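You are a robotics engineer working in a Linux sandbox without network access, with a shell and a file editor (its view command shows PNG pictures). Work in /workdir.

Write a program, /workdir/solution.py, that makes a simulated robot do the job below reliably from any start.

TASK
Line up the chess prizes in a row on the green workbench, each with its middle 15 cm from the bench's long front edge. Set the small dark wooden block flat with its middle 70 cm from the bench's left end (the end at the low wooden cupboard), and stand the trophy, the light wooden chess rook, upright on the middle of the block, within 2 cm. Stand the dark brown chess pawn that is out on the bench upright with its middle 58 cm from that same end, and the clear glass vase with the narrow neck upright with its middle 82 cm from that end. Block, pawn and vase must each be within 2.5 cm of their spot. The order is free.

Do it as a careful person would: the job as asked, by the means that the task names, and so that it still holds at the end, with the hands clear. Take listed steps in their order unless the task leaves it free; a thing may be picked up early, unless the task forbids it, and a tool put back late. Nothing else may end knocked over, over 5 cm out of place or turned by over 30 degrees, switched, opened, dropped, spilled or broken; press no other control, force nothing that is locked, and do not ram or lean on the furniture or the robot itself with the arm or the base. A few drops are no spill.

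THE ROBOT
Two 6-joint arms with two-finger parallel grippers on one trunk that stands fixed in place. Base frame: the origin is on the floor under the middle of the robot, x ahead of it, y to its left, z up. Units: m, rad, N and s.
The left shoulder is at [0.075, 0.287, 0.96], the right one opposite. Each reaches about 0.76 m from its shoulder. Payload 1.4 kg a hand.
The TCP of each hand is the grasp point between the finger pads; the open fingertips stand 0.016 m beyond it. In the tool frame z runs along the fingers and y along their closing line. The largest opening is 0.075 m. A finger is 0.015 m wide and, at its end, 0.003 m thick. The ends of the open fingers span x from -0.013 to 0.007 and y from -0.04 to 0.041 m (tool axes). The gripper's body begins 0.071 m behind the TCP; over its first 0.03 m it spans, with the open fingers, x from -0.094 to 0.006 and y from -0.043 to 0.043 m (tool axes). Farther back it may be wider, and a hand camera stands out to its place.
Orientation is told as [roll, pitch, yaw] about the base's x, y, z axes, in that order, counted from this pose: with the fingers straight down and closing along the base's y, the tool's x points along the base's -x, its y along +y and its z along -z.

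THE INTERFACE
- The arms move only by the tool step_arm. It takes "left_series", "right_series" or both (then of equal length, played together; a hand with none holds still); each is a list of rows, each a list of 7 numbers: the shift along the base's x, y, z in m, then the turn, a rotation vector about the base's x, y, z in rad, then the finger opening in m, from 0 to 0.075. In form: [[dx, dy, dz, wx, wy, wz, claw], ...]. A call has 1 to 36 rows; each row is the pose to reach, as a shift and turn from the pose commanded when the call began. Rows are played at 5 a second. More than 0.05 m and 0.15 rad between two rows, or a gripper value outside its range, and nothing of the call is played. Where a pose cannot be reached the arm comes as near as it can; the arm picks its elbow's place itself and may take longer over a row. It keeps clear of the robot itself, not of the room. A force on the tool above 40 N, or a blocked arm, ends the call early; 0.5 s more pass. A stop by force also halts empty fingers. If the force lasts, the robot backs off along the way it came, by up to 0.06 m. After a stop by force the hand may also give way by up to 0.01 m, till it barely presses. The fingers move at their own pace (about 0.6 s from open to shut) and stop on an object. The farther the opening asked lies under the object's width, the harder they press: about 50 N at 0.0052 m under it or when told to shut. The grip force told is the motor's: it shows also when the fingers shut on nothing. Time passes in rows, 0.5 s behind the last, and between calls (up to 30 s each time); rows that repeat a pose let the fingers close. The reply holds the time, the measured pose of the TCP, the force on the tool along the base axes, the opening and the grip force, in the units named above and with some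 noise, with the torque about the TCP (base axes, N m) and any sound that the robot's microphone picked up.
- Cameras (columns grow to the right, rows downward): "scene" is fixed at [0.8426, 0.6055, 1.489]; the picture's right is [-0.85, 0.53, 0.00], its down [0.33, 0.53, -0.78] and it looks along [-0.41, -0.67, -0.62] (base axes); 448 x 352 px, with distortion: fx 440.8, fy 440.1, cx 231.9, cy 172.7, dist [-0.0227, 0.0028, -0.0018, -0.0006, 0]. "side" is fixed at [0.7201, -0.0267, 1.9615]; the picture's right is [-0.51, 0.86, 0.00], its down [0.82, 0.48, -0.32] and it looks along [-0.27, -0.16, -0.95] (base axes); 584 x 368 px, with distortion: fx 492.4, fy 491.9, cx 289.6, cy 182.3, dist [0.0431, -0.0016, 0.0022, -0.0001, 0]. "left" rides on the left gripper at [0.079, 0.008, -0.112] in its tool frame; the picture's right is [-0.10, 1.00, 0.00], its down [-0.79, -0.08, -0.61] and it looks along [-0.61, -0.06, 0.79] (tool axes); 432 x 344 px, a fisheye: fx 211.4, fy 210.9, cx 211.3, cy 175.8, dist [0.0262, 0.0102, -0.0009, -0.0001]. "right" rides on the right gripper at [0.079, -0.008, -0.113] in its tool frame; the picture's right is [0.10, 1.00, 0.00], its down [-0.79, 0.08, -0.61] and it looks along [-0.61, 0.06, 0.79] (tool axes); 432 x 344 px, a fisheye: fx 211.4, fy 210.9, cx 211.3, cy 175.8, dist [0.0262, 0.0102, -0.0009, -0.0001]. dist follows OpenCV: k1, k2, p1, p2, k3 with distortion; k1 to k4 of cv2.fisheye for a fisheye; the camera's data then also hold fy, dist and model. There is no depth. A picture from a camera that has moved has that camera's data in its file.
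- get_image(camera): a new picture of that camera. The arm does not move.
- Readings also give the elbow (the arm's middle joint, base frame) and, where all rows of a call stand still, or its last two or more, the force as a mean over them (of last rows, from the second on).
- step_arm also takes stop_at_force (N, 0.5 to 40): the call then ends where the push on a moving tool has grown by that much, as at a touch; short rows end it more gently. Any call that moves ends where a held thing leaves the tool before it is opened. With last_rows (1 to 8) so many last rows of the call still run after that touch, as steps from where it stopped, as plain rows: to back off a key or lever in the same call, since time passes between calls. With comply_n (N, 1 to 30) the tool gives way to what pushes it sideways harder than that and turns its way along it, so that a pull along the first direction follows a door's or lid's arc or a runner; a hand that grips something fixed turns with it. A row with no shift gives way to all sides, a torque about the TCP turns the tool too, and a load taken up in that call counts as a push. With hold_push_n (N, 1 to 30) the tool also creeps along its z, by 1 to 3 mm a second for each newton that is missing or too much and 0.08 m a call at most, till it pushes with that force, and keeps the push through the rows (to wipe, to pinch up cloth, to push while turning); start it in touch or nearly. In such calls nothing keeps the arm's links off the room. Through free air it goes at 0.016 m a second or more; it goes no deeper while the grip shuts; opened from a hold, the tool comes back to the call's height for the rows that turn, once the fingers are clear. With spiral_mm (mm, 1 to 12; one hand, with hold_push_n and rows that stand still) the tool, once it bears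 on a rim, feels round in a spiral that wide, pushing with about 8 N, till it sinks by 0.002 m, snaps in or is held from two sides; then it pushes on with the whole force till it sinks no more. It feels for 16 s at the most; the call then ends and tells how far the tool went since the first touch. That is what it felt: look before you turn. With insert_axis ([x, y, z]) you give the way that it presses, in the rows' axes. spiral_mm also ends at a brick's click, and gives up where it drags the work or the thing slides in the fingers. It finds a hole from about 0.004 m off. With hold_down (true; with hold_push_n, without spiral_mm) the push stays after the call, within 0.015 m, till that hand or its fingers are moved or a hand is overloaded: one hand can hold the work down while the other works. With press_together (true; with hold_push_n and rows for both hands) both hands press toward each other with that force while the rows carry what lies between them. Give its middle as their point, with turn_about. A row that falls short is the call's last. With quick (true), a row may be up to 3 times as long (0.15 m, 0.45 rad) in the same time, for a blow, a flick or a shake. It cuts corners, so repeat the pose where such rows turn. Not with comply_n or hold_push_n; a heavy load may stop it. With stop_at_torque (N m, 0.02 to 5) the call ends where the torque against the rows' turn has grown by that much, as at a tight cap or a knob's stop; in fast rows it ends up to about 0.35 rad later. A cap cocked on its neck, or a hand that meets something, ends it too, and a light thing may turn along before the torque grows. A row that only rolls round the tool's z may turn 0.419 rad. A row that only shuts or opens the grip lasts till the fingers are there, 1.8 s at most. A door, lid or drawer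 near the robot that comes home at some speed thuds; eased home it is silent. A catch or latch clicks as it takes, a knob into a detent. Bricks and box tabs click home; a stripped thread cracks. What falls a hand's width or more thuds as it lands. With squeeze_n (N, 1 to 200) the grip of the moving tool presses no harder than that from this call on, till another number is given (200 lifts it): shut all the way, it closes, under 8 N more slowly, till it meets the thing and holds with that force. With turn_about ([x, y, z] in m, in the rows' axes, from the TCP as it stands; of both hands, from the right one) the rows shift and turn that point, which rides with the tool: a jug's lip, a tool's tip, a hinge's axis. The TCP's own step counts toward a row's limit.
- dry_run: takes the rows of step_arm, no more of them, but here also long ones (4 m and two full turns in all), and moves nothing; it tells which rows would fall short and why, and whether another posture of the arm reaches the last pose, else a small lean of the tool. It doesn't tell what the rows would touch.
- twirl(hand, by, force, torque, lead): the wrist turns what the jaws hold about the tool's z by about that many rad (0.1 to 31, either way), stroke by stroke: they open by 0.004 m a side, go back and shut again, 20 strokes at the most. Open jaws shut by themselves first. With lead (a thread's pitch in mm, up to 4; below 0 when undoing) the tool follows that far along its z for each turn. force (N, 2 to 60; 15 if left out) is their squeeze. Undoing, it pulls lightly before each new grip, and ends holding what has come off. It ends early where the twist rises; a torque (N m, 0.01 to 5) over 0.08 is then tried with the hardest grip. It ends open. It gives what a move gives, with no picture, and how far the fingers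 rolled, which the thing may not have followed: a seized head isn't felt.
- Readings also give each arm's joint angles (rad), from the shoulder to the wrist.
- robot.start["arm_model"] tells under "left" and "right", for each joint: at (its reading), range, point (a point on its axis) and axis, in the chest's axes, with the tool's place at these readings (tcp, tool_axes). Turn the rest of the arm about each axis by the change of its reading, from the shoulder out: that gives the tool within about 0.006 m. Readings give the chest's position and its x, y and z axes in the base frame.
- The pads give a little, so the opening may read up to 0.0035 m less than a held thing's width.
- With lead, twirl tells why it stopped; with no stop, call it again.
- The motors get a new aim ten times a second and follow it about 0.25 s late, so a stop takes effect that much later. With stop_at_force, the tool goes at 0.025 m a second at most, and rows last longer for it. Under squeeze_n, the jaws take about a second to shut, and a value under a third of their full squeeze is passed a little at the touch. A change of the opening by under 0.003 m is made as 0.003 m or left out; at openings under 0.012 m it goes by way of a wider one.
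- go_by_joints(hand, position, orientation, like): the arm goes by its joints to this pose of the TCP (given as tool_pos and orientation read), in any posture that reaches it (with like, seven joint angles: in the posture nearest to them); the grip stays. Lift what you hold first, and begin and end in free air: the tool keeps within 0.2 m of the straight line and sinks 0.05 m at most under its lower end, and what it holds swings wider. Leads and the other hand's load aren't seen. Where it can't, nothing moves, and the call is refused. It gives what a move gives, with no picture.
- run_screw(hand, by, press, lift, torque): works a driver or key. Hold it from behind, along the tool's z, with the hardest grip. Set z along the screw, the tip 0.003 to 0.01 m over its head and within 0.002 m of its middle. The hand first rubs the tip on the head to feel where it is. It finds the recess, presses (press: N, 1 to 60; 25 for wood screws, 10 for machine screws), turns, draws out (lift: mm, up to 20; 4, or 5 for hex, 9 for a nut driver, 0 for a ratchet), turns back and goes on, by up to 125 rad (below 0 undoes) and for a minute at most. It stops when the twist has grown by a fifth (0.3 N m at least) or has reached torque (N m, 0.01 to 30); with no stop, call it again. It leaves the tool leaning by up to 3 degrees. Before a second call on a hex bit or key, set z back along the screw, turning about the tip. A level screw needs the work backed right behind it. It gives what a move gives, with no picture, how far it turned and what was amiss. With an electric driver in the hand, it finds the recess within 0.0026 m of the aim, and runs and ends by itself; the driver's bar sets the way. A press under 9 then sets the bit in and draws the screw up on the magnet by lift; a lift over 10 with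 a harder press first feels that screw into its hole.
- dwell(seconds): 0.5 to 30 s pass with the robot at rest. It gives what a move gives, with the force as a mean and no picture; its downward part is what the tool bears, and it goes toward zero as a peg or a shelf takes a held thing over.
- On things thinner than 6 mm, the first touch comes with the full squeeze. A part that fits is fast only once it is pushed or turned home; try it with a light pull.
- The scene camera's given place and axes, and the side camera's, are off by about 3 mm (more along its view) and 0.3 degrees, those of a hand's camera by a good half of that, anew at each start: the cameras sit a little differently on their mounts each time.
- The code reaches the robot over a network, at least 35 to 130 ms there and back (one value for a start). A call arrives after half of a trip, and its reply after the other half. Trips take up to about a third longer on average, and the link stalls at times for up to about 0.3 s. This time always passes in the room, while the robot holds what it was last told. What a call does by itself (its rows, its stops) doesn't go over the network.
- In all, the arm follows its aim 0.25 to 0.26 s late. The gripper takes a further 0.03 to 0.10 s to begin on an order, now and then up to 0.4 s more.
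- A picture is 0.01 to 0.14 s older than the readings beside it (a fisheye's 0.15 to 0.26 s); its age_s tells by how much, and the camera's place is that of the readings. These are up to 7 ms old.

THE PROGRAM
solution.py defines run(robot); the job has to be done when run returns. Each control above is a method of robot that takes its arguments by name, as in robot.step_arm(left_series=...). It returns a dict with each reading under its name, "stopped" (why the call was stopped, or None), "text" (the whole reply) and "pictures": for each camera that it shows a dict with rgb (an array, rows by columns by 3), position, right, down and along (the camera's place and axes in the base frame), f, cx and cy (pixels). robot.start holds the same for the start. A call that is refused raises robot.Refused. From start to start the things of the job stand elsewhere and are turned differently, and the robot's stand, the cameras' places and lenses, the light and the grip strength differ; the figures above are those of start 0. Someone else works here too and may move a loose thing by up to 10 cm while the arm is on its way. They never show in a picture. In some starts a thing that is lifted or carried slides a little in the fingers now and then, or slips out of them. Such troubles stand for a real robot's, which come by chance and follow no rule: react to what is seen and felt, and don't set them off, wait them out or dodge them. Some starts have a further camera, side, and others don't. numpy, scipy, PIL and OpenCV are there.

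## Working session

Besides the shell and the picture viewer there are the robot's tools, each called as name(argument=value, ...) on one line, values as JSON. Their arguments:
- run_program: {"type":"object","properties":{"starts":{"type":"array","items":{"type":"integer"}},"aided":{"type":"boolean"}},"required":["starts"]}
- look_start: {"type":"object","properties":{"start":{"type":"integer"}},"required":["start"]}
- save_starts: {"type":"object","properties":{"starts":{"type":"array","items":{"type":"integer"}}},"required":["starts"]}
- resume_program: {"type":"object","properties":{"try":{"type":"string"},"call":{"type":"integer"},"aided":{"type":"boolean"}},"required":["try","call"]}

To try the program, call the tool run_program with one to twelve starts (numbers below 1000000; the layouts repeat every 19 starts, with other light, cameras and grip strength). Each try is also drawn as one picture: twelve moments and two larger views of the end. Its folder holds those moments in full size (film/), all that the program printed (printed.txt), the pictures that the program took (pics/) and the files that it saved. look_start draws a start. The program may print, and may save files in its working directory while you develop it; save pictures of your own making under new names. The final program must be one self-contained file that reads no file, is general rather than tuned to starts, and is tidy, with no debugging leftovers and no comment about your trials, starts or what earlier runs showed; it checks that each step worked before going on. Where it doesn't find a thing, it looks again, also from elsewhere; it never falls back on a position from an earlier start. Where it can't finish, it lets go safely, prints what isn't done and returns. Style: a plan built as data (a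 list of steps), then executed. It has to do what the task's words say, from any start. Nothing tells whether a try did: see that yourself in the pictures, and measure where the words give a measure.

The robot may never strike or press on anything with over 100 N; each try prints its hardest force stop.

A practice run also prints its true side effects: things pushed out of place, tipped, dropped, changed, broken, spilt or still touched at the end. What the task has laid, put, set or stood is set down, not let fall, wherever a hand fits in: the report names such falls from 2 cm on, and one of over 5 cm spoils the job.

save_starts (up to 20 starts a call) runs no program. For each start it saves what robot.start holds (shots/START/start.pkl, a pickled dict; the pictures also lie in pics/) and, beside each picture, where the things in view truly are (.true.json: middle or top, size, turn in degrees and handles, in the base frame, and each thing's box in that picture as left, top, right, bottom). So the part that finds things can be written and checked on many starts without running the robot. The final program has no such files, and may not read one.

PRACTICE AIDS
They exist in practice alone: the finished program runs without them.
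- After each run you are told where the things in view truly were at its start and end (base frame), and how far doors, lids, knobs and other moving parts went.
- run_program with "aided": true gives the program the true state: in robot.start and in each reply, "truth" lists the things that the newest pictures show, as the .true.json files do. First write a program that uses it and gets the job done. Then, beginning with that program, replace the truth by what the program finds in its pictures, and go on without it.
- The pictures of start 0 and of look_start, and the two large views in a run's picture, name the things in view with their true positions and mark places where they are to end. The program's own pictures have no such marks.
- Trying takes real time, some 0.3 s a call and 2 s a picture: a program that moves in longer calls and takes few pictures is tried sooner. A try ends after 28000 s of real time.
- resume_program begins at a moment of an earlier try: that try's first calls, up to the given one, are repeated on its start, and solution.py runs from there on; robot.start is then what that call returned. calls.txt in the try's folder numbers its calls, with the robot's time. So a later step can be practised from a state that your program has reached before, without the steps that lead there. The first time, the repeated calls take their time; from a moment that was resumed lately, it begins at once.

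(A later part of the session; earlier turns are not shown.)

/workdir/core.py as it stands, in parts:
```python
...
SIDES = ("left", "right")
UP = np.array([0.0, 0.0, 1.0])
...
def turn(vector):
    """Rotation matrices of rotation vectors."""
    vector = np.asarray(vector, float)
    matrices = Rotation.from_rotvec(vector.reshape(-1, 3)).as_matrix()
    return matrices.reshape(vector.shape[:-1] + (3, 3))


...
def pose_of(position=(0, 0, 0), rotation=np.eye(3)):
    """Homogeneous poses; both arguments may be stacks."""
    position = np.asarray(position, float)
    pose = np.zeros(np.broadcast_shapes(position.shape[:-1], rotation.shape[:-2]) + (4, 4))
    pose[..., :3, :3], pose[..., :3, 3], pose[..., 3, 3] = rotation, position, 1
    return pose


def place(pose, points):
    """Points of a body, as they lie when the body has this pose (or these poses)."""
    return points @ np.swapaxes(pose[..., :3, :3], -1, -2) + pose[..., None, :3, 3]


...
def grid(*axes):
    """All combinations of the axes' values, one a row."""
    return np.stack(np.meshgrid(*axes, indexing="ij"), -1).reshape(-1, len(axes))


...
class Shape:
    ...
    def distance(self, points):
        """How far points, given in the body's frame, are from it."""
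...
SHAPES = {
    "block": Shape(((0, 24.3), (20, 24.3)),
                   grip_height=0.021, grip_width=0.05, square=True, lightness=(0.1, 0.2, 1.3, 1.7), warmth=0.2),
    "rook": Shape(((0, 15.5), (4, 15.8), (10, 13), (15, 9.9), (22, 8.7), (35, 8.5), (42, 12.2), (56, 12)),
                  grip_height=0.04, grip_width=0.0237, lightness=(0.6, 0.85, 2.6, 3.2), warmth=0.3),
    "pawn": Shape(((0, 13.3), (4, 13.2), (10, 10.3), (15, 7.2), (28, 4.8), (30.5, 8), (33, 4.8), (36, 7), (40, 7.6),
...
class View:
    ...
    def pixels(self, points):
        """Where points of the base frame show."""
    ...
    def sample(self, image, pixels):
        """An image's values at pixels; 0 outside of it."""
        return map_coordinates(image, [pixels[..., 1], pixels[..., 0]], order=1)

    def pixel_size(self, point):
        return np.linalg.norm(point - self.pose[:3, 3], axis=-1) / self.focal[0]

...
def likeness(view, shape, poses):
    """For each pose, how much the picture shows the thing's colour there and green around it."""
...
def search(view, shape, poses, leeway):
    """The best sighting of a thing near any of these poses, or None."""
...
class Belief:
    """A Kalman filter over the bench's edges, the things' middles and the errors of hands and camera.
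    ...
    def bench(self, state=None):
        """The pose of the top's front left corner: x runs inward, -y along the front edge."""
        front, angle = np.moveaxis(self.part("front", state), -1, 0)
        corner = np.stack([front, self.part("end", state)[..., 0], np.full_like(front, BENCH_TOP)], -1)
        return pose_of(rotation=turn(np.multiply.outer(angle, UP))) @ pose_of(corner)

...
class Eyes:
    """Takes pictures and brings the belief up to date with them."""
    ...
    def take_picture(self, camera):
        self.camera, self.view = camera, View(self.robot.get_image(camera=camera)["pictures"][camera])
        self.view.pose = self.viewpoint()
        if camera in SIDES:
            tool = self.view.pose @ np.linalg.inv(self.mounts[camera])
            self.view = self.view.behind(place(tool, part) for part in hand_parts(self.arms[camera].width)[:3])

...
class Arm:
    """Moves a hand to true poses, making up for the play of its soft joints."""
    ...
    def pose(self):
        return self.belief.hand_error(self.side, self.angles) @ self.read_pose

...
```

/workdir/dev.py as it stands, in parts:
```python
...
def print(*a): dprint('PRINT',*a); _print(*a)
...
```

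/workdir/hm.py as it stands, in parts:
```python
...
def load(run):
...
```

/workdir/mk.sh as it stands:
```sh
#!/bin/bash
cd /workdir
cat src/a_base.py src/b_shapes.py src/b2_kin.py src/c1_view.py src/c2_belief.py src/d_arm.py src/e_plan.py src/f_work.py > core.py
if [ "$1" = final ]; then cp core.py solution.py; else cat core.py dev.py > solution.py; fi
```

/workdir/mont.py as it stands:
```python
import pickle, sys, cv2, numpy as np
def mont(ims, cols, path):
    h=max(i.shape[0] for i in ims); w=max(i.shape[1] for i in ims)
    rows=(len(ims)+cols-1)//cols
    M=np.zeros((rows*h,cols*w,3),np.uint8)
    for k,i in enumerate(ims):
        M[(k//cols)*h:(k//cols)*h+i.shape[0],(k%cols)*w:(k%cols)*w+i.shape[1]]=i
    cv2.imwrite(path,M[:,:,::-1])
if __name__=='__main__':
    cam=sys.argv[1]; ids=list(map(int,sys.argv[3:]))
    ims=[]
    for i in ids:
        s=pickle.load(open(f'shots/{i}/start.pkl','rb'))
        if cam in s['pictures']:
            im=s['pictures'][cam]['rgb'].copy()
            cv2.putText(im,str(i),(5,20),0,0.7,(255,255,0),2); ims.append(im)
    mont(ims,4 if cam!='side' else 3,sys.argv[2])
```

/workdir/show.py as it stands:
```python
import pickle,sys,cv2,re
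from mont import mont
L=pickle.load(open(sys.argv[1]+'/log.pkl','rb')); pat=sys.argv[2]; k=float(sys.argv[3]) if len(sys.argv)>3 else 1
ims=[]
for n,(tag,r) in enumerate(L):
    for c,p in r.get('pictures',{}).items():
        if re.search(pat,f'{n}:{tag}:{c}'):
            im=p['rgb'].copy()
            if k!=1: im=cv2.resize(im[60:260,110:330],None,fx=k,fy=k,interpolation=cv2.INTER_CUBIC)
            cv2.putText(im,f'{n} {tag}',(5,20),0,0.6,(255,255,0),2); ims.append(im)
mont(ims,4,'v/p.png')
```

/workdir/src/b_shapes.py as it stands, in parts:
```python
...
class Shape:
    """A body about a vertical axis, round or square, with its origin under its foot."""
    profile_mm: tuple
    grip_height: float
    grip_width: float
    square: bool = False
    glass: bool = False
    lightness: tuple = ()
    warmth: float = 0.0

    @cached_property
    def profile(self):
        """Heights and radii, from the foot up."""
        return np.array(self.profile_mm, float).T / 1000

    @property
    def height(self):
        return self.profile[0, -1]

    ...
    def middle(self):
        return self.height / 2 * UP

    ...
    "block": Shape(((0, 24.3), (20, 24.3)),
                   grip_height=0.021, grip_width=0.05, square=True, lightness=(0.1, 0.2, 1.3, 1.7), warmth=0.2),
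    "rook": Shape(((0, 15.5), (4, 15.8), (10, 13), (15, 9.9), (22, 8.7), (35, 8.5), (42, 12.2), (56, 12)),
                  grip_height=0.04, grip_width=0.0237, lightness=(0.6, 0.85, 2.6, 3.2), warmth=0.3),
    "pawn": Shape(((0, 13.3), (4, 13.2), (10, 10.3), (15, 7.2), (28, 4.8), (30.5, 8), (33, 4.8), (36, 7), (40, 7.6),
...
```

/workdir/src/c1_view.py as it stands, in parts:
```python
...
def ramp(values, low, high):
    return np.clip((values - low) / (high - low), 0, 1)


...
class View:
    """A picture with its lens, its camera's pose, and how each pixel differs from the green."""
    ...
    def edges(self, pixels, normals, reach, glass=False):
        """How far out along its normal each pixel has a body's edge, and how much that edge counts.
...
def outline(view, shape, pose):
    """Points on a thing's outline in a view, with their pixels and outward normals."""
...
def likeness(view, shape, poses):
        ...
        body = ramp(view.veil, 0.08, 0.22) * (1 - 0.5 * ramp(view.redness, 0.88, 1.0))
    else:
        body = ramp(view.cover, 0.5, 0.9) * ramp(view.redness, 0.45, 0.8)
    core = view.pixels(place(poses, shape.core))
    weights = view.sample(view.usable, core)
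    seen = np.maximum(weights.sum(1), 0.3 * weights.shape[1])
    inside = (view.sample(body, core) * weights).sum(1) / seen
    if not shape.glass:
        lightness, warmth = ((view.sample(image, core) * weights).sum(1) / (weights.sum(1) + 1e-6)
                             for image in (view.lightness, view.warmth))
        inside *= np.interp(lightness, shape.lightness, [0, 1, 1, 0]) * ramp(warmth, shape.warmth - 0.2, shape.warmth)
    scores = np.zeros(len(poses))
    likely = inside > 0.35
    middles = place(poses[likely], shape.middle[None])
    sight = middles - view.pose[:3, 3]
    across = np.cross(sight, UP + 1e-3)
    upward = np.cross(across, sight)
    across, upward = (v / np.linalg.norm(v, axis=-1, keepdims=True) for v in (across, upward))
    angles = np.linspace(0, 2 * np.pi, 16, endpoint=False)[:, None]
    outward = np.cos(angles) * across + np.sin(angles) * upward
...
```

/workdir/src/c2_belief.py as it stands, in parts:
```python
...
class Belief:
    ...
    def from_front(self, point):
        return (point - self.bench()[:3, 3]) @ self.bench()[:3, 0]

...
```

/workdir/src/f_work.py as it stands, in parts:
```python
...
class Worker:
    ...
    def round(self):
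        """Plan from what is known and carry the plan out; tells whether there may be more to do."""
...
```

```bash
cd /workdir && head -60 runs/009_start12/dbg.txt | cut -c1-200; ls runs/009_start12 shots/12 shots/12/pics; cat shots/12/pics/*scene.true.json | head -c 3000
```

```text
3 look scene b*:0.55 r*:- p*:- v*:0.97 | b[273 416   0] v[ 5 -6  0] | bench [  5. -13.] 
5 look left r*:0.99 p*:1.00 | p[ 9 -2  0] r[3 1 0] | bench [  3. -12.] [ 0.1  0.1  0.1  1.5  0.5 -1.1]
7 look left p:1.00 r:0.78 | p[ 3 -7  0] r[ 2 -4  0] | bench [ -1. -13.] [-0.   0.   0.1  2.1 -1.  -0.8]
9 look left p:0.99 b:0.41 | b[265 427   0] p[  5 -11   0] | bench [  0. -15.] [ 0.2 -0.2  0.1  2.2 -1.1 -0.7]
11 look left p:0.96 | p[  5 -11   0] | bench [  0. -14.] [ 0.1 -0.2  0.1  2.3 -1.  -0.7]
14 look right r:1.00 v:0.57 p:0.94 b:0.50 | b[267 426  -1] p[ 3 -6  0] r[ 1 -2  0] v[-1  0  0] | bench [ -1. -10.] [ 0.  -0.2 -0.1 -0.5  0.6 -1.5]
16 look right r:1.00 v:0.58 b:0.54 | b[265 425  -1] r[ 0 -2  0] v[-1 -2  0] | bench [ -2. -10.] [-0.2 -0.7 -0.1  0.5 -0.6 -1.5]
PLAN block l L45 y4>-45 c2.9 | rook r L25 y15>30 c5.4 | pawn l L25 y0>-30 c1.1 | vase r L25 y15>15 c0.6
18 look scene v:0.97 b:0.50 | b[266 424  -1] v[-1 -2  0] | bench [ -2. -10.] 
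-- approach block t 22.9
20 look left b:0.50 | b[268 426  -1] | bench [-1. -6.] [ 0.  -0.1  0.3  1.9 -1.1 -0.7]
22 look left b:0.55 | b[271 428  -1] | bench [ 0. -3.] [ 0.3 -0.   0.5  1.4 -0.8 -0.4]
24 look left b:0.51 | b[273 430  -1] | bench [1. 0.] [ 0.5  0.1  0.8  0.9 -0.7 -0.2]
26 look left b:0.48 | b[275 431  -1] | bench [2. 4.] [ 0.6  0.2  1.   0.5 -0.6 -0.1]
28 look left b:0.40 | b[277 433  -1] | bench [3. 7.] [ 0.6  0.4  1.2  0.  -0.5  0. ]
34 look left b:0.41 | b[279 434  -1] | bench [ 4. 10.] [ 0.8  0.5  1.4 -0.4 -0.3  0.2]
-- withdraw block t 52.7
37 look left b:0.45 | b[280 434  -1] | bench [ 4. 10.] [ 0.8  0.4  1.4 -0.4 -0.3  0.2]
39 look left b:0.49 b*:0.48 |  | bench [ 4. 10.] [ 0.8  0.4  1.4 -0.4 -0.3  0.2]
PRINT Looking and planning anew: the block is not where it was
PLAN block l L45 y-2>-30 c3.4 | rook r L30 y15>30 c5.5 | pawn l L25 y0>-30 c1.1 | vase r L25 y15>15 c0.7
41 look scene v:0.99 b:0.54 | b[277 435  -1] v[7 1 0] | bench [ 3. 10.] 
-- approach block t 64.8
43 look left b:0.51 b*:0.52 |  | bench [ 3. 10.] [ 0.8  0.4  1.5 -0.5 -0.3  0.2]
45 look left b:0.51 b*:0.50 |  | bench [ 3. 10.] [ 0.8  0.4  1.5 -0.5 -0.3  0.2]
47 look left b:0.49 b*:0.51 |  | bench [ 3. 10.] [ 0.8  0.4  1.5 -0.5 -0.3  0.2]
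-- withdraw block t 72.0
50 look left b*:0.51 |  | bench [ 3. 10.] [ 0.8  0.4  1.5 -0.5 -0.3  0.2]
52 look left b*:0.57 | b[257 442   0] | bench [ 4. 11.] [ 0.8  0.4  1.5 -0.5 -0.3  0.2]
PRINT Looking and planning anew: the block is not to be seen between the fingers
PLAN block l L40 y-3>-30 c2.5 | rook r L30 y15>30 c5.5 | pawn l L25 y0>-30 c1.1 | vase r L25 y15>15 c0.7
54 look scene v:0.97 b:0.54 | b[258 442   0] v[7 1 0] | bench [ 4. 10.] 
-- approach block t 83.9
56 look left b:0.54 | b[258 442   0] | bench [ 4. 11.] [ 0.8  0.4  1.5 -0.5 -0.2  0.2]
58 look left b:0.55 | b[258 442   0] | bench [ 4. 11.] [ 0.9  0.4  1.5 -0.5 -0.2  0.2]
60 look left b:0.51 | b[259 443   0] | bench [ 4. 11.] [ 0.9  0.4  1.5 -0.5 -0.2  0.3]
62 look left b:0.49 | b[260 443   0] | bench [ 4. 12.] [ 0.9  0.3  1.6 -0.6 -0.1  0.3]
64 look left b:0.46 | b[262 443   0] | bench [ 4. 13.] [ 0.9  0.3  1.6 -0.7 -0.1  0.3]
70 look left b:0.46 | b[263 443  -1] | bench [ 4. 13.] [ 0.9  0.2  1.7 -0.7 -0.1  0.3]
76 look left b:0.47 | b[264 444  -1] | bench [ 4. 14.] [ 0.9  0.1  1.7 -0.7 -0.1  0.3]
-- grasp block t 113.1
-- withdraw block t 114.3
85 look left b:0.55 | b[265 443  -1] | bench [ 4. 14.] [ 0.9  0.1  1.8 -0.8 -0.1  0.3]
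87 look left b:0.55 | b[264 443  -1] | bench [ 4. 14.] [ 0.9  0.2  1.7 -0.8 -0.1  0.3]
PRINT Looking and planning anew: the left arm stopped in row 1 (left hand): the force on the tool passed its limit at 42 N (the readings are from after the stop); the commanded pose is now the measure
PLAN block l L45 y-2>-30 c2.8 | rook r L30 y15>30 c5.6 | pawn l L25 y0>-30 c1.1 | vase r L25 y15>15 c0.7
89 look scene v:0.97 b:0.54 | b[263 443  -1] v[8 2 0] | bench [ 5. 14.] 
-- approach block t 126.5
91 look left b:0.58 | b[264 443  -1] | bench [ 5. 15.] [ 1.   0.2  1.8 -0.9 -0.   0.4]
93 look left b:0.58 | b[264 444  -1] | bench [ 5. 15.] [ 1.   0.2  1.9 -1.   0.   0.4]
95 look left b:0.53 | b[265 444  -1] | bench [ 5. 15.] [ 1.   0.2  1.9 -1.1  0.   0.4]
97 look left b:0.45 | b[264 444  -1] | bench [ 5. 15.] [ 1.   0.2  1.9 -1.   0.1  0.4]
99 look left b:0.44 | b[265 444  -1] | bench [ 5. 16.] [ 1.   0.3  1.9 -1.1  0.1  0.4]
105 look left b:0.43 | b[265 445  -1] | bench [ 5. 16.] [ 1.   0.2  2.  -1.2  0.1  0.4]
111 look left b:0.41 | b[266 444  -1] | bench [ 5. 16.] [ 1.   0.2  2.  -1.2  0.1  0.4]
-- grasp block t 156.0
-- withdraw block t 158.3
120 look left b:0.41 b*:0.40 |  | bench [ 5. 16.] [ 1.   0.2  2.  -1.2  0.1  0.4]
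122 look left b:0.49 b*:0.51 |  | bench [ 5. 16.] [ 1.   0.2  2.  -1.2  0.1  0.4]
PRINT Looking and planning anew: the left arm stopped in row 1 (left hand): the force on the tool passed its limit at 40 N (the readings are from after the stop); the commanded pose is now the measure
runs/009_start12:
calls.txt
dbg.txt
film
film.png
log.pkl
pics
printed.txt
solution.py

shots/12:
pics
start.pkl

shots/12/pics:
000_left.json
000_left.png
000_left.true.json
000_right.json
000_right.png
000_right.true.json
000_scene.json
000_scene.png
000_scene.true.json
000_side.json
000_side.png
000_side.true.json
{"time_s": 0.0, "things": [{"name": "walnut plinth", "centre": [0.373, -0.313, 0.81], "size": [0.05, 0.05, 0.02], "yaw": 84.0, "tilt": 0, "foot_top_z": [0.8, 0.82], "box": [214, 170, 229, 185]}, {"name": "workbench front strip", "top": [0.475, -0.25, 0.8], "size": [1.1, 0.23], "yaw": -90.0}, {"name": "chess rook", "centre": [0.402, -0.169, 0.828], "size": [0.031, 0.031, 0.056], "yaw": 89.0, "tilt": 0, "foot_top_z": [0.8, 0.856], "box": [238, 147, 244, 159]}, {"name": "walnut plinth top", "top": [0.373, -0.313, 0.819], "size": [0.046, 0.046], "yaw": 72.0}, {"name": "chess pawn", "centre": [0.422, 0.28, 0.824], "size": [0.027, 0.027, 0.048], "yaw": -41.0, "tilt": 0, "foot_top_z": [0.8, 0.848], "box": [276, 88, 281, 96]}, {"name": "bud vase", "centre": [0.518, -0.235, 0.875], "size": [0.069, 0.069, 0.15], "yaw": 81.0, "tilt": 0, "foot_top_z": [0.8, 0.95], "box": [251, 157, 266, 183]}, {"name": "big cardboard offcut", "centre": [0.695, 0.069, 0.802], "size": [0.16, 0.16, 0.004], "yaw": -88.0, "tilt": 0, "foot_top_z": [0.8, 0.804], "box": [295, 123, 335, 148]}]}
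```

```bash
cd /workdir && OMP_NUM_THREADS=1 python show.py runs/009_start12 '^([0-9]|1[0-9]|2[0-9]):'
```

```text
(no output)
```

View /workdir/v/p.png

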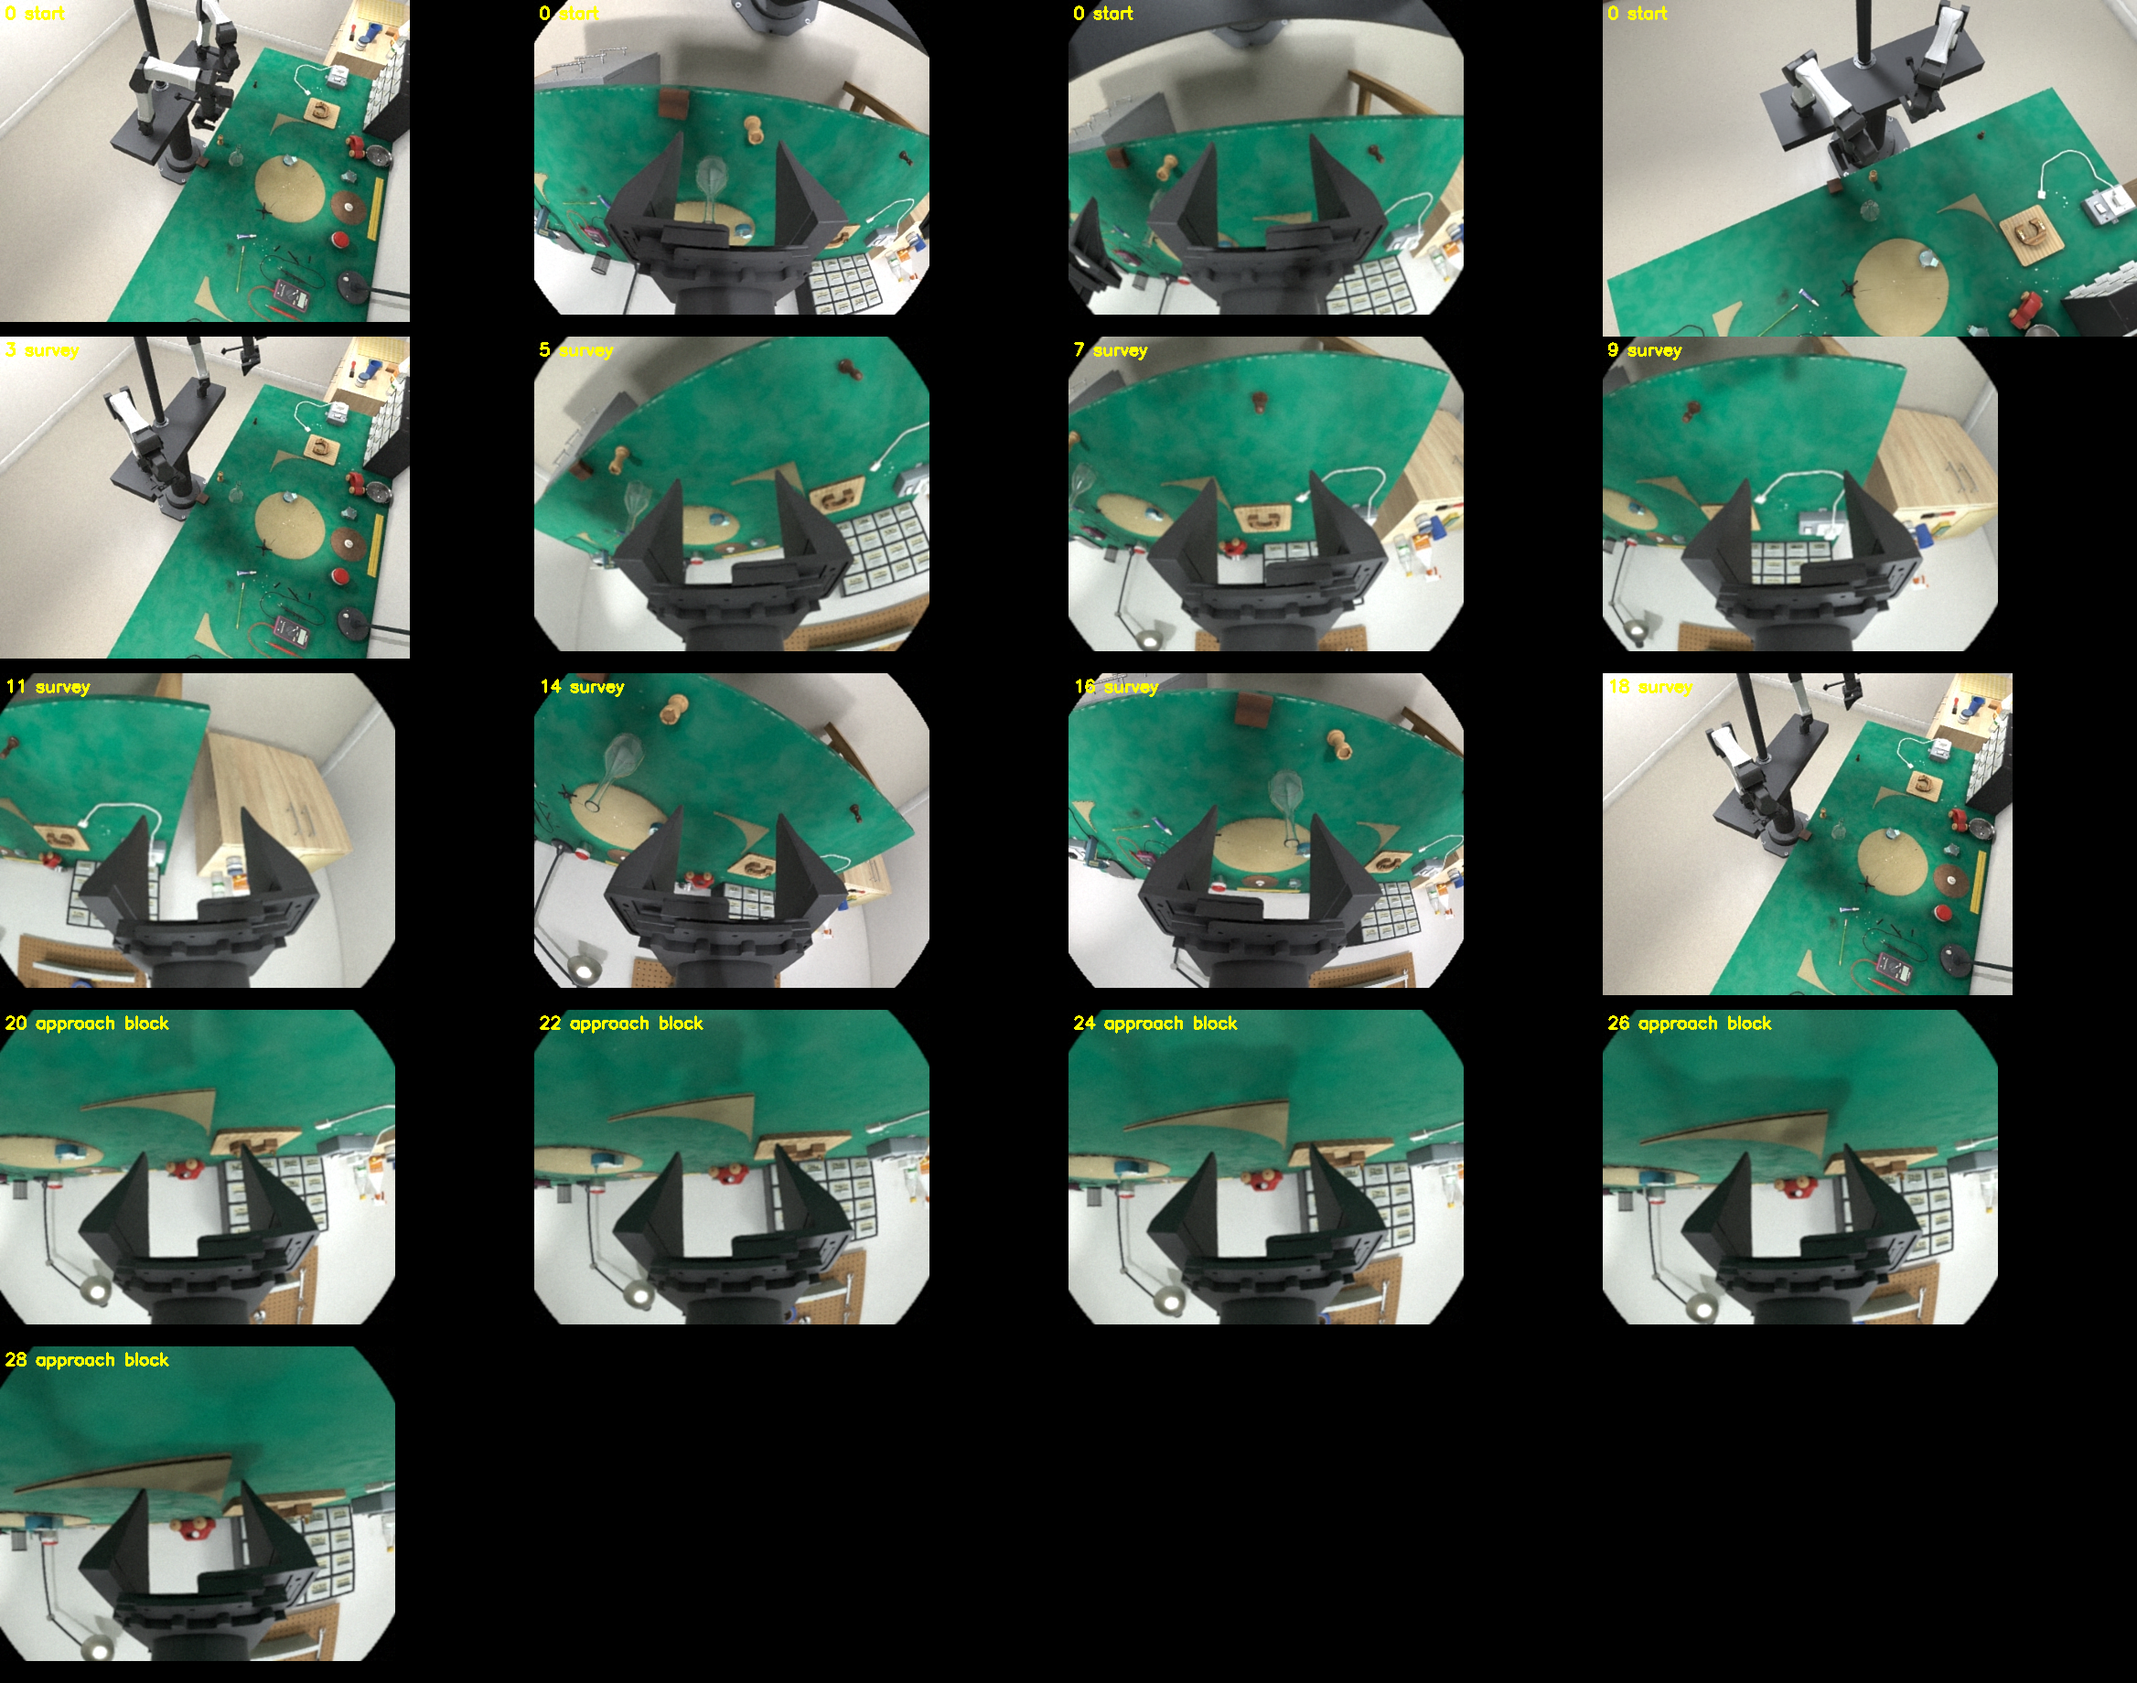

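```bash
cd /workdir && cat > idn.py <<'EOF'
# true and false finds on the logs -> idn.pkl
import sys,pickle,types,glob
exec(open('core.py').read())
TN={'walnut plinth':'block','chess rook':'rook','chess pawn':'pawn','bud vase':'vase'}
def views(d,tags=None):
    L=pickle.load(open(d+'/log.pkl','rb')); st=L[0][1]; b=Belief(st); rb=types.SimpleNamespace(start=st); arms={s:Arm(rb,s,b) for s in SIDES}; E=Eyes(rb,b,arms); th={}
    for n,(tag,r) in enumerate(L):
        for t in r.get('truth') or []: th[TN.get(t['name'],t['name'])]=t
        if 'left_tool_pos' in r:
            for a in arms.values(): a.reply=r
        if '_belief' not in r or '_grip' in r or '_pose' not in r: continue
        if tags and tag.split()[0] not in tags: continue
        (c,p),=r['pictures'].items(); b.state,b.spread,b.rotations,_=r['_belief']
        rb.get_image=lambda camera:r; E.take_picture(c); E.view.pose=r['_pose']
        T={k:pose_of([*th[k]['centre'][:2],th[k]['foot_top_z'][0]],turn([0,0,np.radians(th[k]['yaw'])])) for k in SHAPES if k in th}
        yield n,tag,c,E,T
def cands(E,name,T):
    shape=SHAPES[name]; v=E.view; bench=E.belief.bench()
    feet = place(bench, grid(np.arange(0.005,0.33, 0.005), np.arange(-0.65, 0.65, 0.005) - bench[1, 3], [0]))
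    if name!='block': feet[SHAPES["block"].distance(place(np.linalg.inv(T["block"]), feet)) < 1e-3, 2] += SHAPES["block"].height
    sights = feet - v.pose[:3, 3]
    feet = feet[(shape.radius > 4 * v.pixel_size(feet)) & (v.sample(v.usable, v.pixels(feet)) > 0)& (np.linalg.norm(sights, axis=1) < np.maximum(-3 * sights[:, 2], 0.3))]
    if shape.square: feet = feet[likeness(v, shape, pose_of(feet)) > 0.1]
    spins = turn(np.radians(np.arange(0, 90, 15) if shape.square else [0])[:, None] * UP)
    return pose_of(feet[:, None], spins).reshape(-1, 4, 4)
if __name__=='__main__':
    out=[]
    for d in sorted(glob.glob('runs/00[789]_start*'))[int(sys.argv[1])::2]:
        k=0
        for n,tag,c,E,T in views(d):
            if len(T)<4: continue
            for name,shape in SHAPES.items():
                poses=cands(E,name,T); dist=np.linalg.norm(poses[:,:2,3]-T[name][:2,3],axis=1)
                leeway = [0.02, 0.02, 0.02, 0.04, 0.04, 0.3 if shape.square else 0.001]
                for true,sel in ((1,dist<0.04),(0,dist>0.06)):
                    s=search(E.view,shape,poses[sel],leeway) if sel.any() else None
                    if s: out.append(dict(run=d,n=n,tag=tag,cam=c,name=name,true=true,pose=s.pose,match=s.match,off=np.linalg.norm((s.pose-T[name])[:2,3])))
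        print(d,len(out),flush=True)
    pickle.dump(out,open('idn%s.pkl'%sys.argv[1],'wb'))
EOF
export OMP_NUM_THREADS=1; (time python idn.py 0 > v/i0.txt 2>&1) & python idn.py 1 > v/i1.txt 2>&1; wait; tail -3 v/i0.txt v/i1.txt
```

```text
real	5m44.164s
user	5m34.452s
sys	0m4.563s
tail: option used in invalid context -- 3
```

```bash
cd /workdir && cat > idn2.py <<'EOF'
import sys,pickle
from idn import *
from collections import defaultdict
D=pickle.load(open('idn0.pkl','rb'))+pickle.load(open('idn1.pkl','rb'))
by=defaultdict(list)
for e in D: by[e['run'],e['n']].append(e)
runs=sorted({e['run'] for e in D})[int(sys.argv[1])::2]
out=[]
for d in runs:
    for n,tag,c,E,T in views(d):
        for e in by[d,n]:
            sh=SHAPES[e['name']]; v=E.view; pose=e['pose']
            P,px,nn=outline(v,sh,pose); size=v.pixel_size(place(pose,sh.middle[None])[0])
            off,w=v.edges(px,nn,np.ceil(0.002/size+1),sh.glass); slack=0.5+0.0005/size
            us=np.minimum(v.sample(v.usable,px+2*nn),v.sample(v.usable,px-2*nn))>0.99
            core=v.pixels(place(pose,sh.core)); cw=v.sample(v.usable,core)>0.99
            if cw.sum()<2: cw[:]=True
            e.update(size=size,usable=us.mean(),green=((w==1)&(np.abs(off)<1.3*slack)).mean(),other=((w==.5)&(np.abs(off)<1.3*slack)).mean(),
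                     hollow=(us&(v.sample(v.veil,px-(1+1.5*slack)*nn)<(0.05 if sh.glass else 0.15))).mean(),
                     like=likeness(v,sh,pose[None])[0],u=E.belief.from_front(pose[:3,3]),dz=pose[2,3]-T[e['name']][2,3],tilt=np.degrees(np.arccos(pose[2,2])),
                     **{k:np.median(v.sample(getattr(v,k),core)[cw]) for k in ('redness','lightness','warmth')})
            out.append(e)
pickle.dump(out,open('idf%s.pkl'%sys.argv[1],'wb'))
EOF
export OMP_NUM_THREADS=1; python idn2.py 0 & python idn2.py 1; wait
cat > idn3.py <<'EOF'
import pickle,numpy as np
import matplotlib; matplotlib.use('Agg')
EOF
python -c "import matplotlib" ; cat > idn3.py <<'EOF'
import pickle,numpy as np
D=pickle.load(open('idf0.pkl','rb'))+pickle.load(open('idf1.pkl','rb'))
np.set_printoptions(precision=2,suppress=True,linewidth=200)
for name in ('block','rook','pawn','vase'):
    for cam in ('scene','hand'):
        for true in (1,0):
            S=[e for e in D if e['name']==name and (e['cam']=='scene')==(cam=='scene') and e['true']==true and (e['off']<0.015 or not true) and e['match']>0.3 and (not true or e['usable']>.7)]
            if not S: continue
            print(name,cam,'TRUE' if true else 'false',len(S))
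            print('   ',' '.join('%s %s'%(k,np.percentile([e[k] for e in S],[0,5,50,95,100])) for k in ('match','hollow','redness')))
            print('   ',' '.join('%s %s'%(k,np.percentile([e[k] for e in S],[0,5,50,95,100])) for k in ('lightness','warmth','u')))
EOF
python idn3.py
```

```text
block scene TRUE 178
    match [0.4  0.64 0.82 1.   1.  ] hollow [0.   0.   0.   0.01 0.03] redness [1.03 1.09 1.23 1.32 1.34]
    lightness [0.65 0.75 0.9  1.15 1.29] warmth [0.18 0.25 0.51 0.62 0.64] u [0.01 0.02 0.15 0.16 0.19]
block scene false 193
    match [0.3  0.41 0.52 0.59 0.6 ] hollow [0.   0.   0.   0.07 0.11] redness [0.94 0.97 1.04 1.08 1.1 ]
    lightness [0.97 1.03 1.17 1.26 1.26] warmth [0.18 0.22 0.33 0.41 0.43] u [0.19 0.24 0.29 0.3  0.3 ]
block hand TRUE 763
    match [0.42 0.71 0.86 1.   1.  ] hollow [0.   0.   0.   0.   0.03] redness [1.13 1.22 1.34 1.49 1.56]
    lightness [0.35 0.69 0.93 1.1  1.58] warmth [0.32 0.45 0.66 0.87 0.95] u [0.02 0.06 0.15 0.16 0.2 ]
block hand false 739
    match [0.3  0.32 0.47 0.63 0.82] hollow [0.   0.   0.   0.17 0.49] redness [0.96 1.   1.06 1.27 1.41]
    lightness [0.3  0.99 1.16 1.4  1.64] warmth [0.21 0.25 0.36 0.67 0.83] u [0.   0.14 0.29 0.32 0.35]
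rook scene TRUE 104
    match [0.37 0.45 0.87 1.   1.  ] hollow [0. 0. 0. 0. 0.] redness [1.   1.   1.17 1.28 1.33]
    lightness [0.82 0.84 1.02 1.18 1.21] warmth [0.29 0.31 0.55 0.67 0.72] u [-0.01  0.01  0.14  0.16  0.2 ]
rook scene false 67
    match [0.31 0.31 0.38 0.53 0.57] hollow [0. 0. 0. 0. 0.] redness [1.02 1.03 1.1  1.37 1.39]
    lightness [0.89 0.94 1.17 1.25 1.28] warmth [0.21 0.22 0.4  0.65 0.69] u [0.02 0.07 0.17 0.33 0.33]
rook hand TRUE 665
    match [0.3  0.42 0.62 1.   1.  ] hollow [0.   0.   0.   0.   0.22] redness [1.09 1.18 1.26 1.35 1.39]
    lightness [0.74 1.13 1.6  1.94 2.18] warmth [0.4  0.51 0.63 0.74 0.78] u [0.01 0.02 0.15 0.16 0.17]
rook hand false 287
    match [0.3  0.31 0.37 0.62 1.  ] hollow [0.   0.   0.   0.11 0.32] redness [0.95 1.01 1.1  1.4  1.51]
    lightness [0.68 0.9  1.15 1.56 1.87] warmth [0.21 0.31 0.42 0.69 0.82] u [0.   0.06 0.26 0.3  0.34]
pawn scene TRUE 101
    match [0.83 0.96 0.99 1.   1.  ] hollow [0. 0. 0. 0. 0.] redness [0.88 0.9  1.06 1.13 1.17]
    lightness [0.33 0.36 0.42 0.52 0.53] warmth [0.14 0.17 0.37 0.45 0.49] u [-0.01  0.05  0.15  0.15  0.17]
pawn scene false 80
    match [0.3  0.31 0.43 0.48 0.48] hollow [0. 0. 0. 0. 0.] redness [1.11 1.12 1.29 1.31 1.38]
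    lightness [0.6  0.61 0.83 0.98 1.13] warmth [0.29 0.35 0.59 0.67 0.68] u [0.04 0.05 0.17 0.18 0.19]
pawn hand TRUE 635
    match [0.34 0.83 0.99 1.   1.  ] hollow [0.   0.   0.   0.   0.01] redness [0.74 0.96 1.18 1.35 1.41]
    lightness [0.3  0.38 0.58 0.76 0.95] warmth [-0.03  0.19  0.46  0.68  0.75] u [0.01 0.03 0.15 0.16 0.18]
pawn hand false 316
    match [0.3  0.31 0.36 0.47 0.58] hollow [0.   0.   0.   0.21 0.29] redness [0.96 1.18 1.33 1.48 1.54]
    lightness [0.3  0.48 0.79 0.97 1.07] warmth [0.22 0.48 0.65 0.86 0.95] u [0.01 0.05 0.14 0.18 0.27]
vase scene TRUE 117
    match [0.69 0.75 0.85 0.92 0.97] hollow [0. 0. 0. 0. 0.] redness [0.59 0.62 0.68 0.73 0.76]
    lightness [0.6  0.64 0.73 0.8  0.82] warmth [-0.22 -0.21 -0.1  -0.03 -0.01] u [0.09 0.13 0.16 0.22 0.23]
vase scene false 15
    match [0.31 0.32 0.82 0.87 0.88] hollow [0.   0.   0.   0.2  0.33] redness [0.63 0.63 0.7  0.81 1.04]
    lightness [0.67 0.68 0.74 0.82 0.87] warmth [-0.15 -0.15 -0.1   0.07  0.33] u [0.07 0.07 0.14 0.19 0.19]
vase hand TRUE 327
    match [0.3  0.35 0.61 0.87 0.94] hollow [0.   0.   0.   0.   0.07] redness [0.6  0.65 0.72 0.82 0.89]
    lightness [0.67 0.71 0.83 1.04 1.21] warmth [-0.25 -0.18 -0.09  0.01  0.07] u [0.07 0.08 0.15 0.22 0.23]
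vase hand false 127
    match [0.3  0.34 0.53 0.79 0.85] hollow [0.   0.   0.   0.04 0.1 ] redness [0.64 0.66 0.73 0.83 0.91]
    lightness [0.7  0.71 0.81 1.01 1.14] warmth [-0.21 -0.15 -0.07  0.01  0.1 ] u [0.07 0.08 0.17 0.2  0.24]Traceback (most recent call last):
  File "<string>", line 1, in <module>
    import matplotlib
ModuleNotFoundError: No module named 'matplotlib'
```

```bash
cd /workdir && cat > idn4.py <<'EOF'
import sys,pickle
from idn import *
from mont import mont
D=pickle.load(open('idf0.pkl','rb'))+pickle.load(open('idf1.pkl','rb'))
S=[e for e in D if eval(sys.argv[1])]
S.sort(key=lambda e:e['match']*(1 if len(sys.argv)>2 else -1)); seen=set(); ims=[]
print(len(S))
for e in S:
    key=e['run'],e['name'],e['cam']=='scene',tuple((e['pose'][:2,3]/0.05).round())
    if key in seen: continue
    seen.add(key)
    L=pickle.load(open(e['run']+'/log.pkl','rb')); r=L[e['n']][1]; p=r['pictures'][e['cam']]; v=View(p); v.pose=r['_pose']
    P,px,nn=outline(v,SHAPES[e['name']],e['pose']); c0=px.mean(0); k=120/np.ptp(px,axis=0).max(); M=np.array([[k,0,120-c0[0]*k],[0,k,120-c0[1]*k]])
    im=cv2.warpAffine(p['rgb'],M,(240,240),flags=cv2.INTER_CUBIC)
    for q in px: cv2.circle(im,tuple((q*k+M[:,2]).round().astype(int)),1,(255,255,255),-1)
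    cv2.putText(im,'%s %d %s %s'%(e['run'][7:].replace('start',''),e['n'],e['name'],e['cam'][0]),(2,14),0,0.5,(255,255,0),1)
    cv2.putText(im,'m%.2f r%.2f w%.2f u%.2f'%(e['match'],e['redness'],e['warmth'],e['u']),(2,232),0,0.5,(255,255,0),1); ims.append(im)
    if len(ims)==24: break
mont(ims,6,'v/p.png')
EOF
OMP_NUM_THREADS=1 python idn4.py "not e['true'] and e['off']>0.04 and e['match']>0.5"
```

```text
398
```

View /workdir/v/p.png

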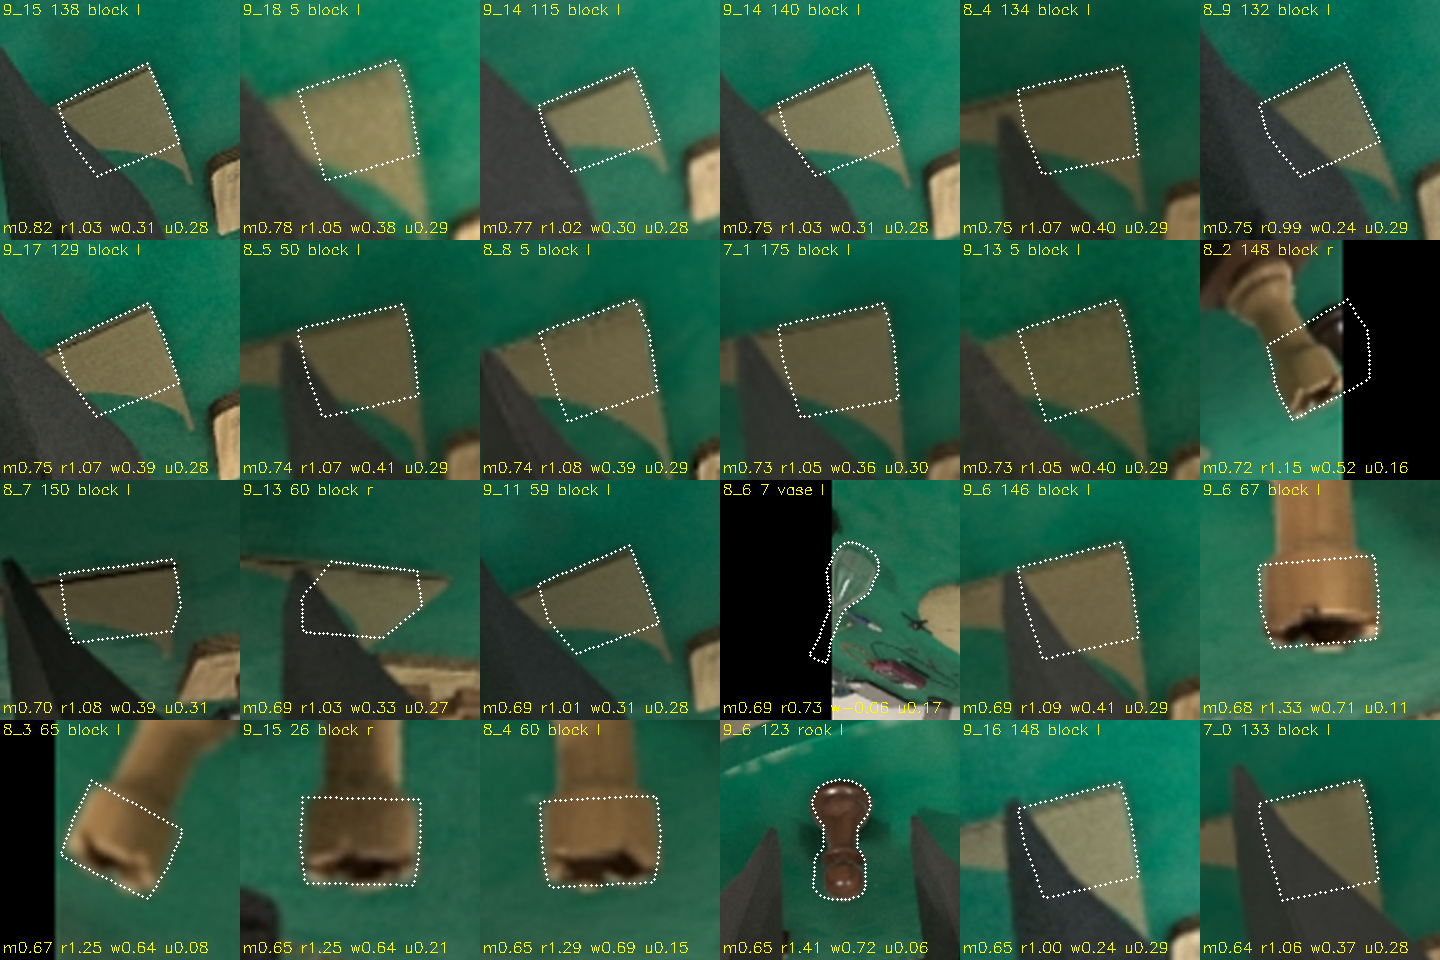

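```bash
cd /workdir && python - <<'EOF'
import re
def sub(f,a,b,n=1):
    s=open(f).read(); assert s.count(a)>=1,(f,a); open(f,'w').write(s.replace(a,b) if n==0 else s.replace(a,b,n))
f='src/b_shapes.py'
sub(f,"    warmth: float = 0.0\n","    warmth: float = 0.0\n    redness: float = 0.0\n")
sub(f,"lightness=(0.1, 0.2, 1.3, 1.7), warmth=0.2),","lightness=(0.1, 0.2, 1.3, 1.7), warmth=0.2, redness=1.17),")
sub(f,"lightness=(0.6, 0.85, 2.6, 3.2), warmth=0.3),","lightness=(0.6, 0.85, 2.6, 3.2), warmth=0.3, redness=1.08),")
f='src/c1_view.py'
sub(f,"""        lightness, warmth = ((view.sample(image, core) * weights).sum(1) / (weights.sum(1) + 1e-6)
                             for image in (view.lightness, view.warmth))
        inside *= np.interp(lightness, shape.lightness, [0, 1, 1, 0]) * ramp(warmth, shape.warmth - 0.2, shape.warmth)
""","""        lightness, warmth, redness = ((view.sample(image, core) * weights).sum(1) / (weights.sum(1) + 1e-6)
                                      for image in (view.lightness, view.warmth, view.redness))
        inside *= np.interp(lightness, shape.lightness, [0, 1, 1, 0])
        inside *= ramp(warmth - shape.warmth, -0.2, 0) * ramp(redness - shape.redness, -0.14, 0)
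""")
EOF
./mk.sh; cat > idn5.py <<'EOF'
import sys,pickle
from idn import *
from collections import defaultdict
D=[e for e in pickle.load(open('idf0.pkl','rb'))+pickle.load(open('idf1.pkl','rb')) if e['match']>0.3]
by=defaultdict(list)
for e in D: by[e['run'],e['n']].append(e)
runs=sorted({e['run'] for e in D})[int(sys.argv[1])::2]
out=[]
for d in runs:
    for n,tag,c,E,T in views(d):
        for e in by[d,n]:
            e['old']=e['match']; e['match']*=(likeness(E.view,SHAPES[e['name']],e['pose'][None])[0]/max(e['like'],1e-6))**.5
            out.append(e)
pickle.dump(out,open('idg%s.pkl'%sys.argv[1],'wb'))
EOF
export OMP_NUM_THREADS=1; python idn5.py 0 & python idn5.py 1; wait
python - <<'EOF'
import pickle,numpy as np
D=pickle.load(open('/workdir/idg0.pkl','rb'))+pickle.load(open('/workdir/idg1.pkl','rb'))
np.set_printoptions(precision=2,suppress=True,linewidth=200)
for name in ('block','rook','pawn','vase'):
    for cam in ('scene','hand'):
        for true in (1,0):
            S=[e for e in D if e['name']==name and (e['cam']=='scene')==(cam=='scene') and e['true']==true and (e['off']<0.015 if true else e['off']>.04) and (not true or e['usable']>.7)]
            if not S: continue
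            print(name,cam,'TRUE' if true else 'false',len(S),' '.join('%s %s'%(k,np.percentile([e[k] for e in S],[0,5,25,50,95,100])) for k in ('old','match')))
    # best of each approach
    from collections import defaultdict
    B=defaultdict(list)
    for e in D:
        if e['true'] and e['off']<.015 and e['tag']=='approach '+name and e['name']==name: B[e['run']].append(e['match'])
    print('   best in approach',np.sort([max(v) for v in B.values()])[:6])
EOF
sed -i "s/idf0/idg0/;s/idf1/idg1/" idn4.py; python idn4.py "not e['true'] and e['off']>0.04 and e['match']>0.48 and not (e['name']=='block' and e['tag'].endswith('rook'))"
```

```text
block scene TRUE 178 old [0.4  0.64 0.74 0.82 1.   1.  ] match [0.   0.   0.68 0.75 0.99 1.  ]
block scene false 193 old [0.3  0.41 0.5  0.52 0.59 0.6 ] match [0.   0.   0.   0.   0.35 0.4 ]
block hand TRUE 763 old [0.42 0.71 0.82 0.86 1.   1.  ] match [0.42 0.71 0.81 0.86 1.   1.  ]
block hand false 734 old [0.3  0.32 0.4  0.47 0.62 0.82] match [0.   0.   0.   0.   0.51 0.68]
   best in approach [0.84 0.88 0.89 0.89 0.89 0.95]
rook scene TRUE 104 old [0.37 0.45 0.49 0.87 1.   1.  ] match [0.37 0.45 0.49 0.7  1.   1.  ]
rook scene false 67 old [0.31 0.31 0.34 0.38 0.53 0.57] match [0.   0.24 0.3  0.35 0.53 0.57]
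rook hand TRUE 665 old [0.3  0.42 0.55 0.62 1.   1.  ] match [0.3  0.42 0.55 0.62 1.   1.  ]
rook hand false 234 old [0.3  0.31 0.33 0.36 0.48 0.65] match [0.   0.   0.24 0.31 0.47 0.65]
   best in approach [0.69 0.79 0.82 0.86 0.9  0.94]
pawn scene TRUE 101 old [0.83 0.96 0.98 0.99 1.   1.  ] match [0.83 0.96 0.98 0.99 1.   1.  ]
pawn scene false 80 old [0.3  0.31 0.38 0.43 0.48 0.48] match [0.3  0.31 0.38 0.43 0.48 0.48]
pawn hand TRUE 635 old [0.34 0.83 0.96 0.99 1.   1.  ] match [0.34 0.83 0.96 0.99 1.   1.  ]
pawn hand false 316 old [0.3  0.31 0.33 0.36 0.47 0.58] match [0.3  0.31 0.33 0.36 0.47 0.58]
   best in approach [0.93 0.98 1.   1.   1.   1.  ]
vase scene TRUE 117 old [0.69 0.75 0.79 0.85 0.92 0.97] match [0.69 0.75 0.79 0.85 0.92 0.97]
vase scene false 2 old [0.31 0.31 0.32 0.32 0.33 0.33] match [0.31 0.31 0.32 0.32 0.33 0.33]
vase hand TRUE 327 old [0.3  0.35 0.47 0.61 0.87 0.94] match [0.3  0.35 0.47 0.61 0.87 0.94]
vase hand false 25 old [0.3  0.36 0.4  0.46 0.62 0.69] match [0.3  0.36 0.4  0.46 0.62 0.69]
   best in approach [0.39 0.4  0.43 0.45 0.49 0.5 ]
56
```

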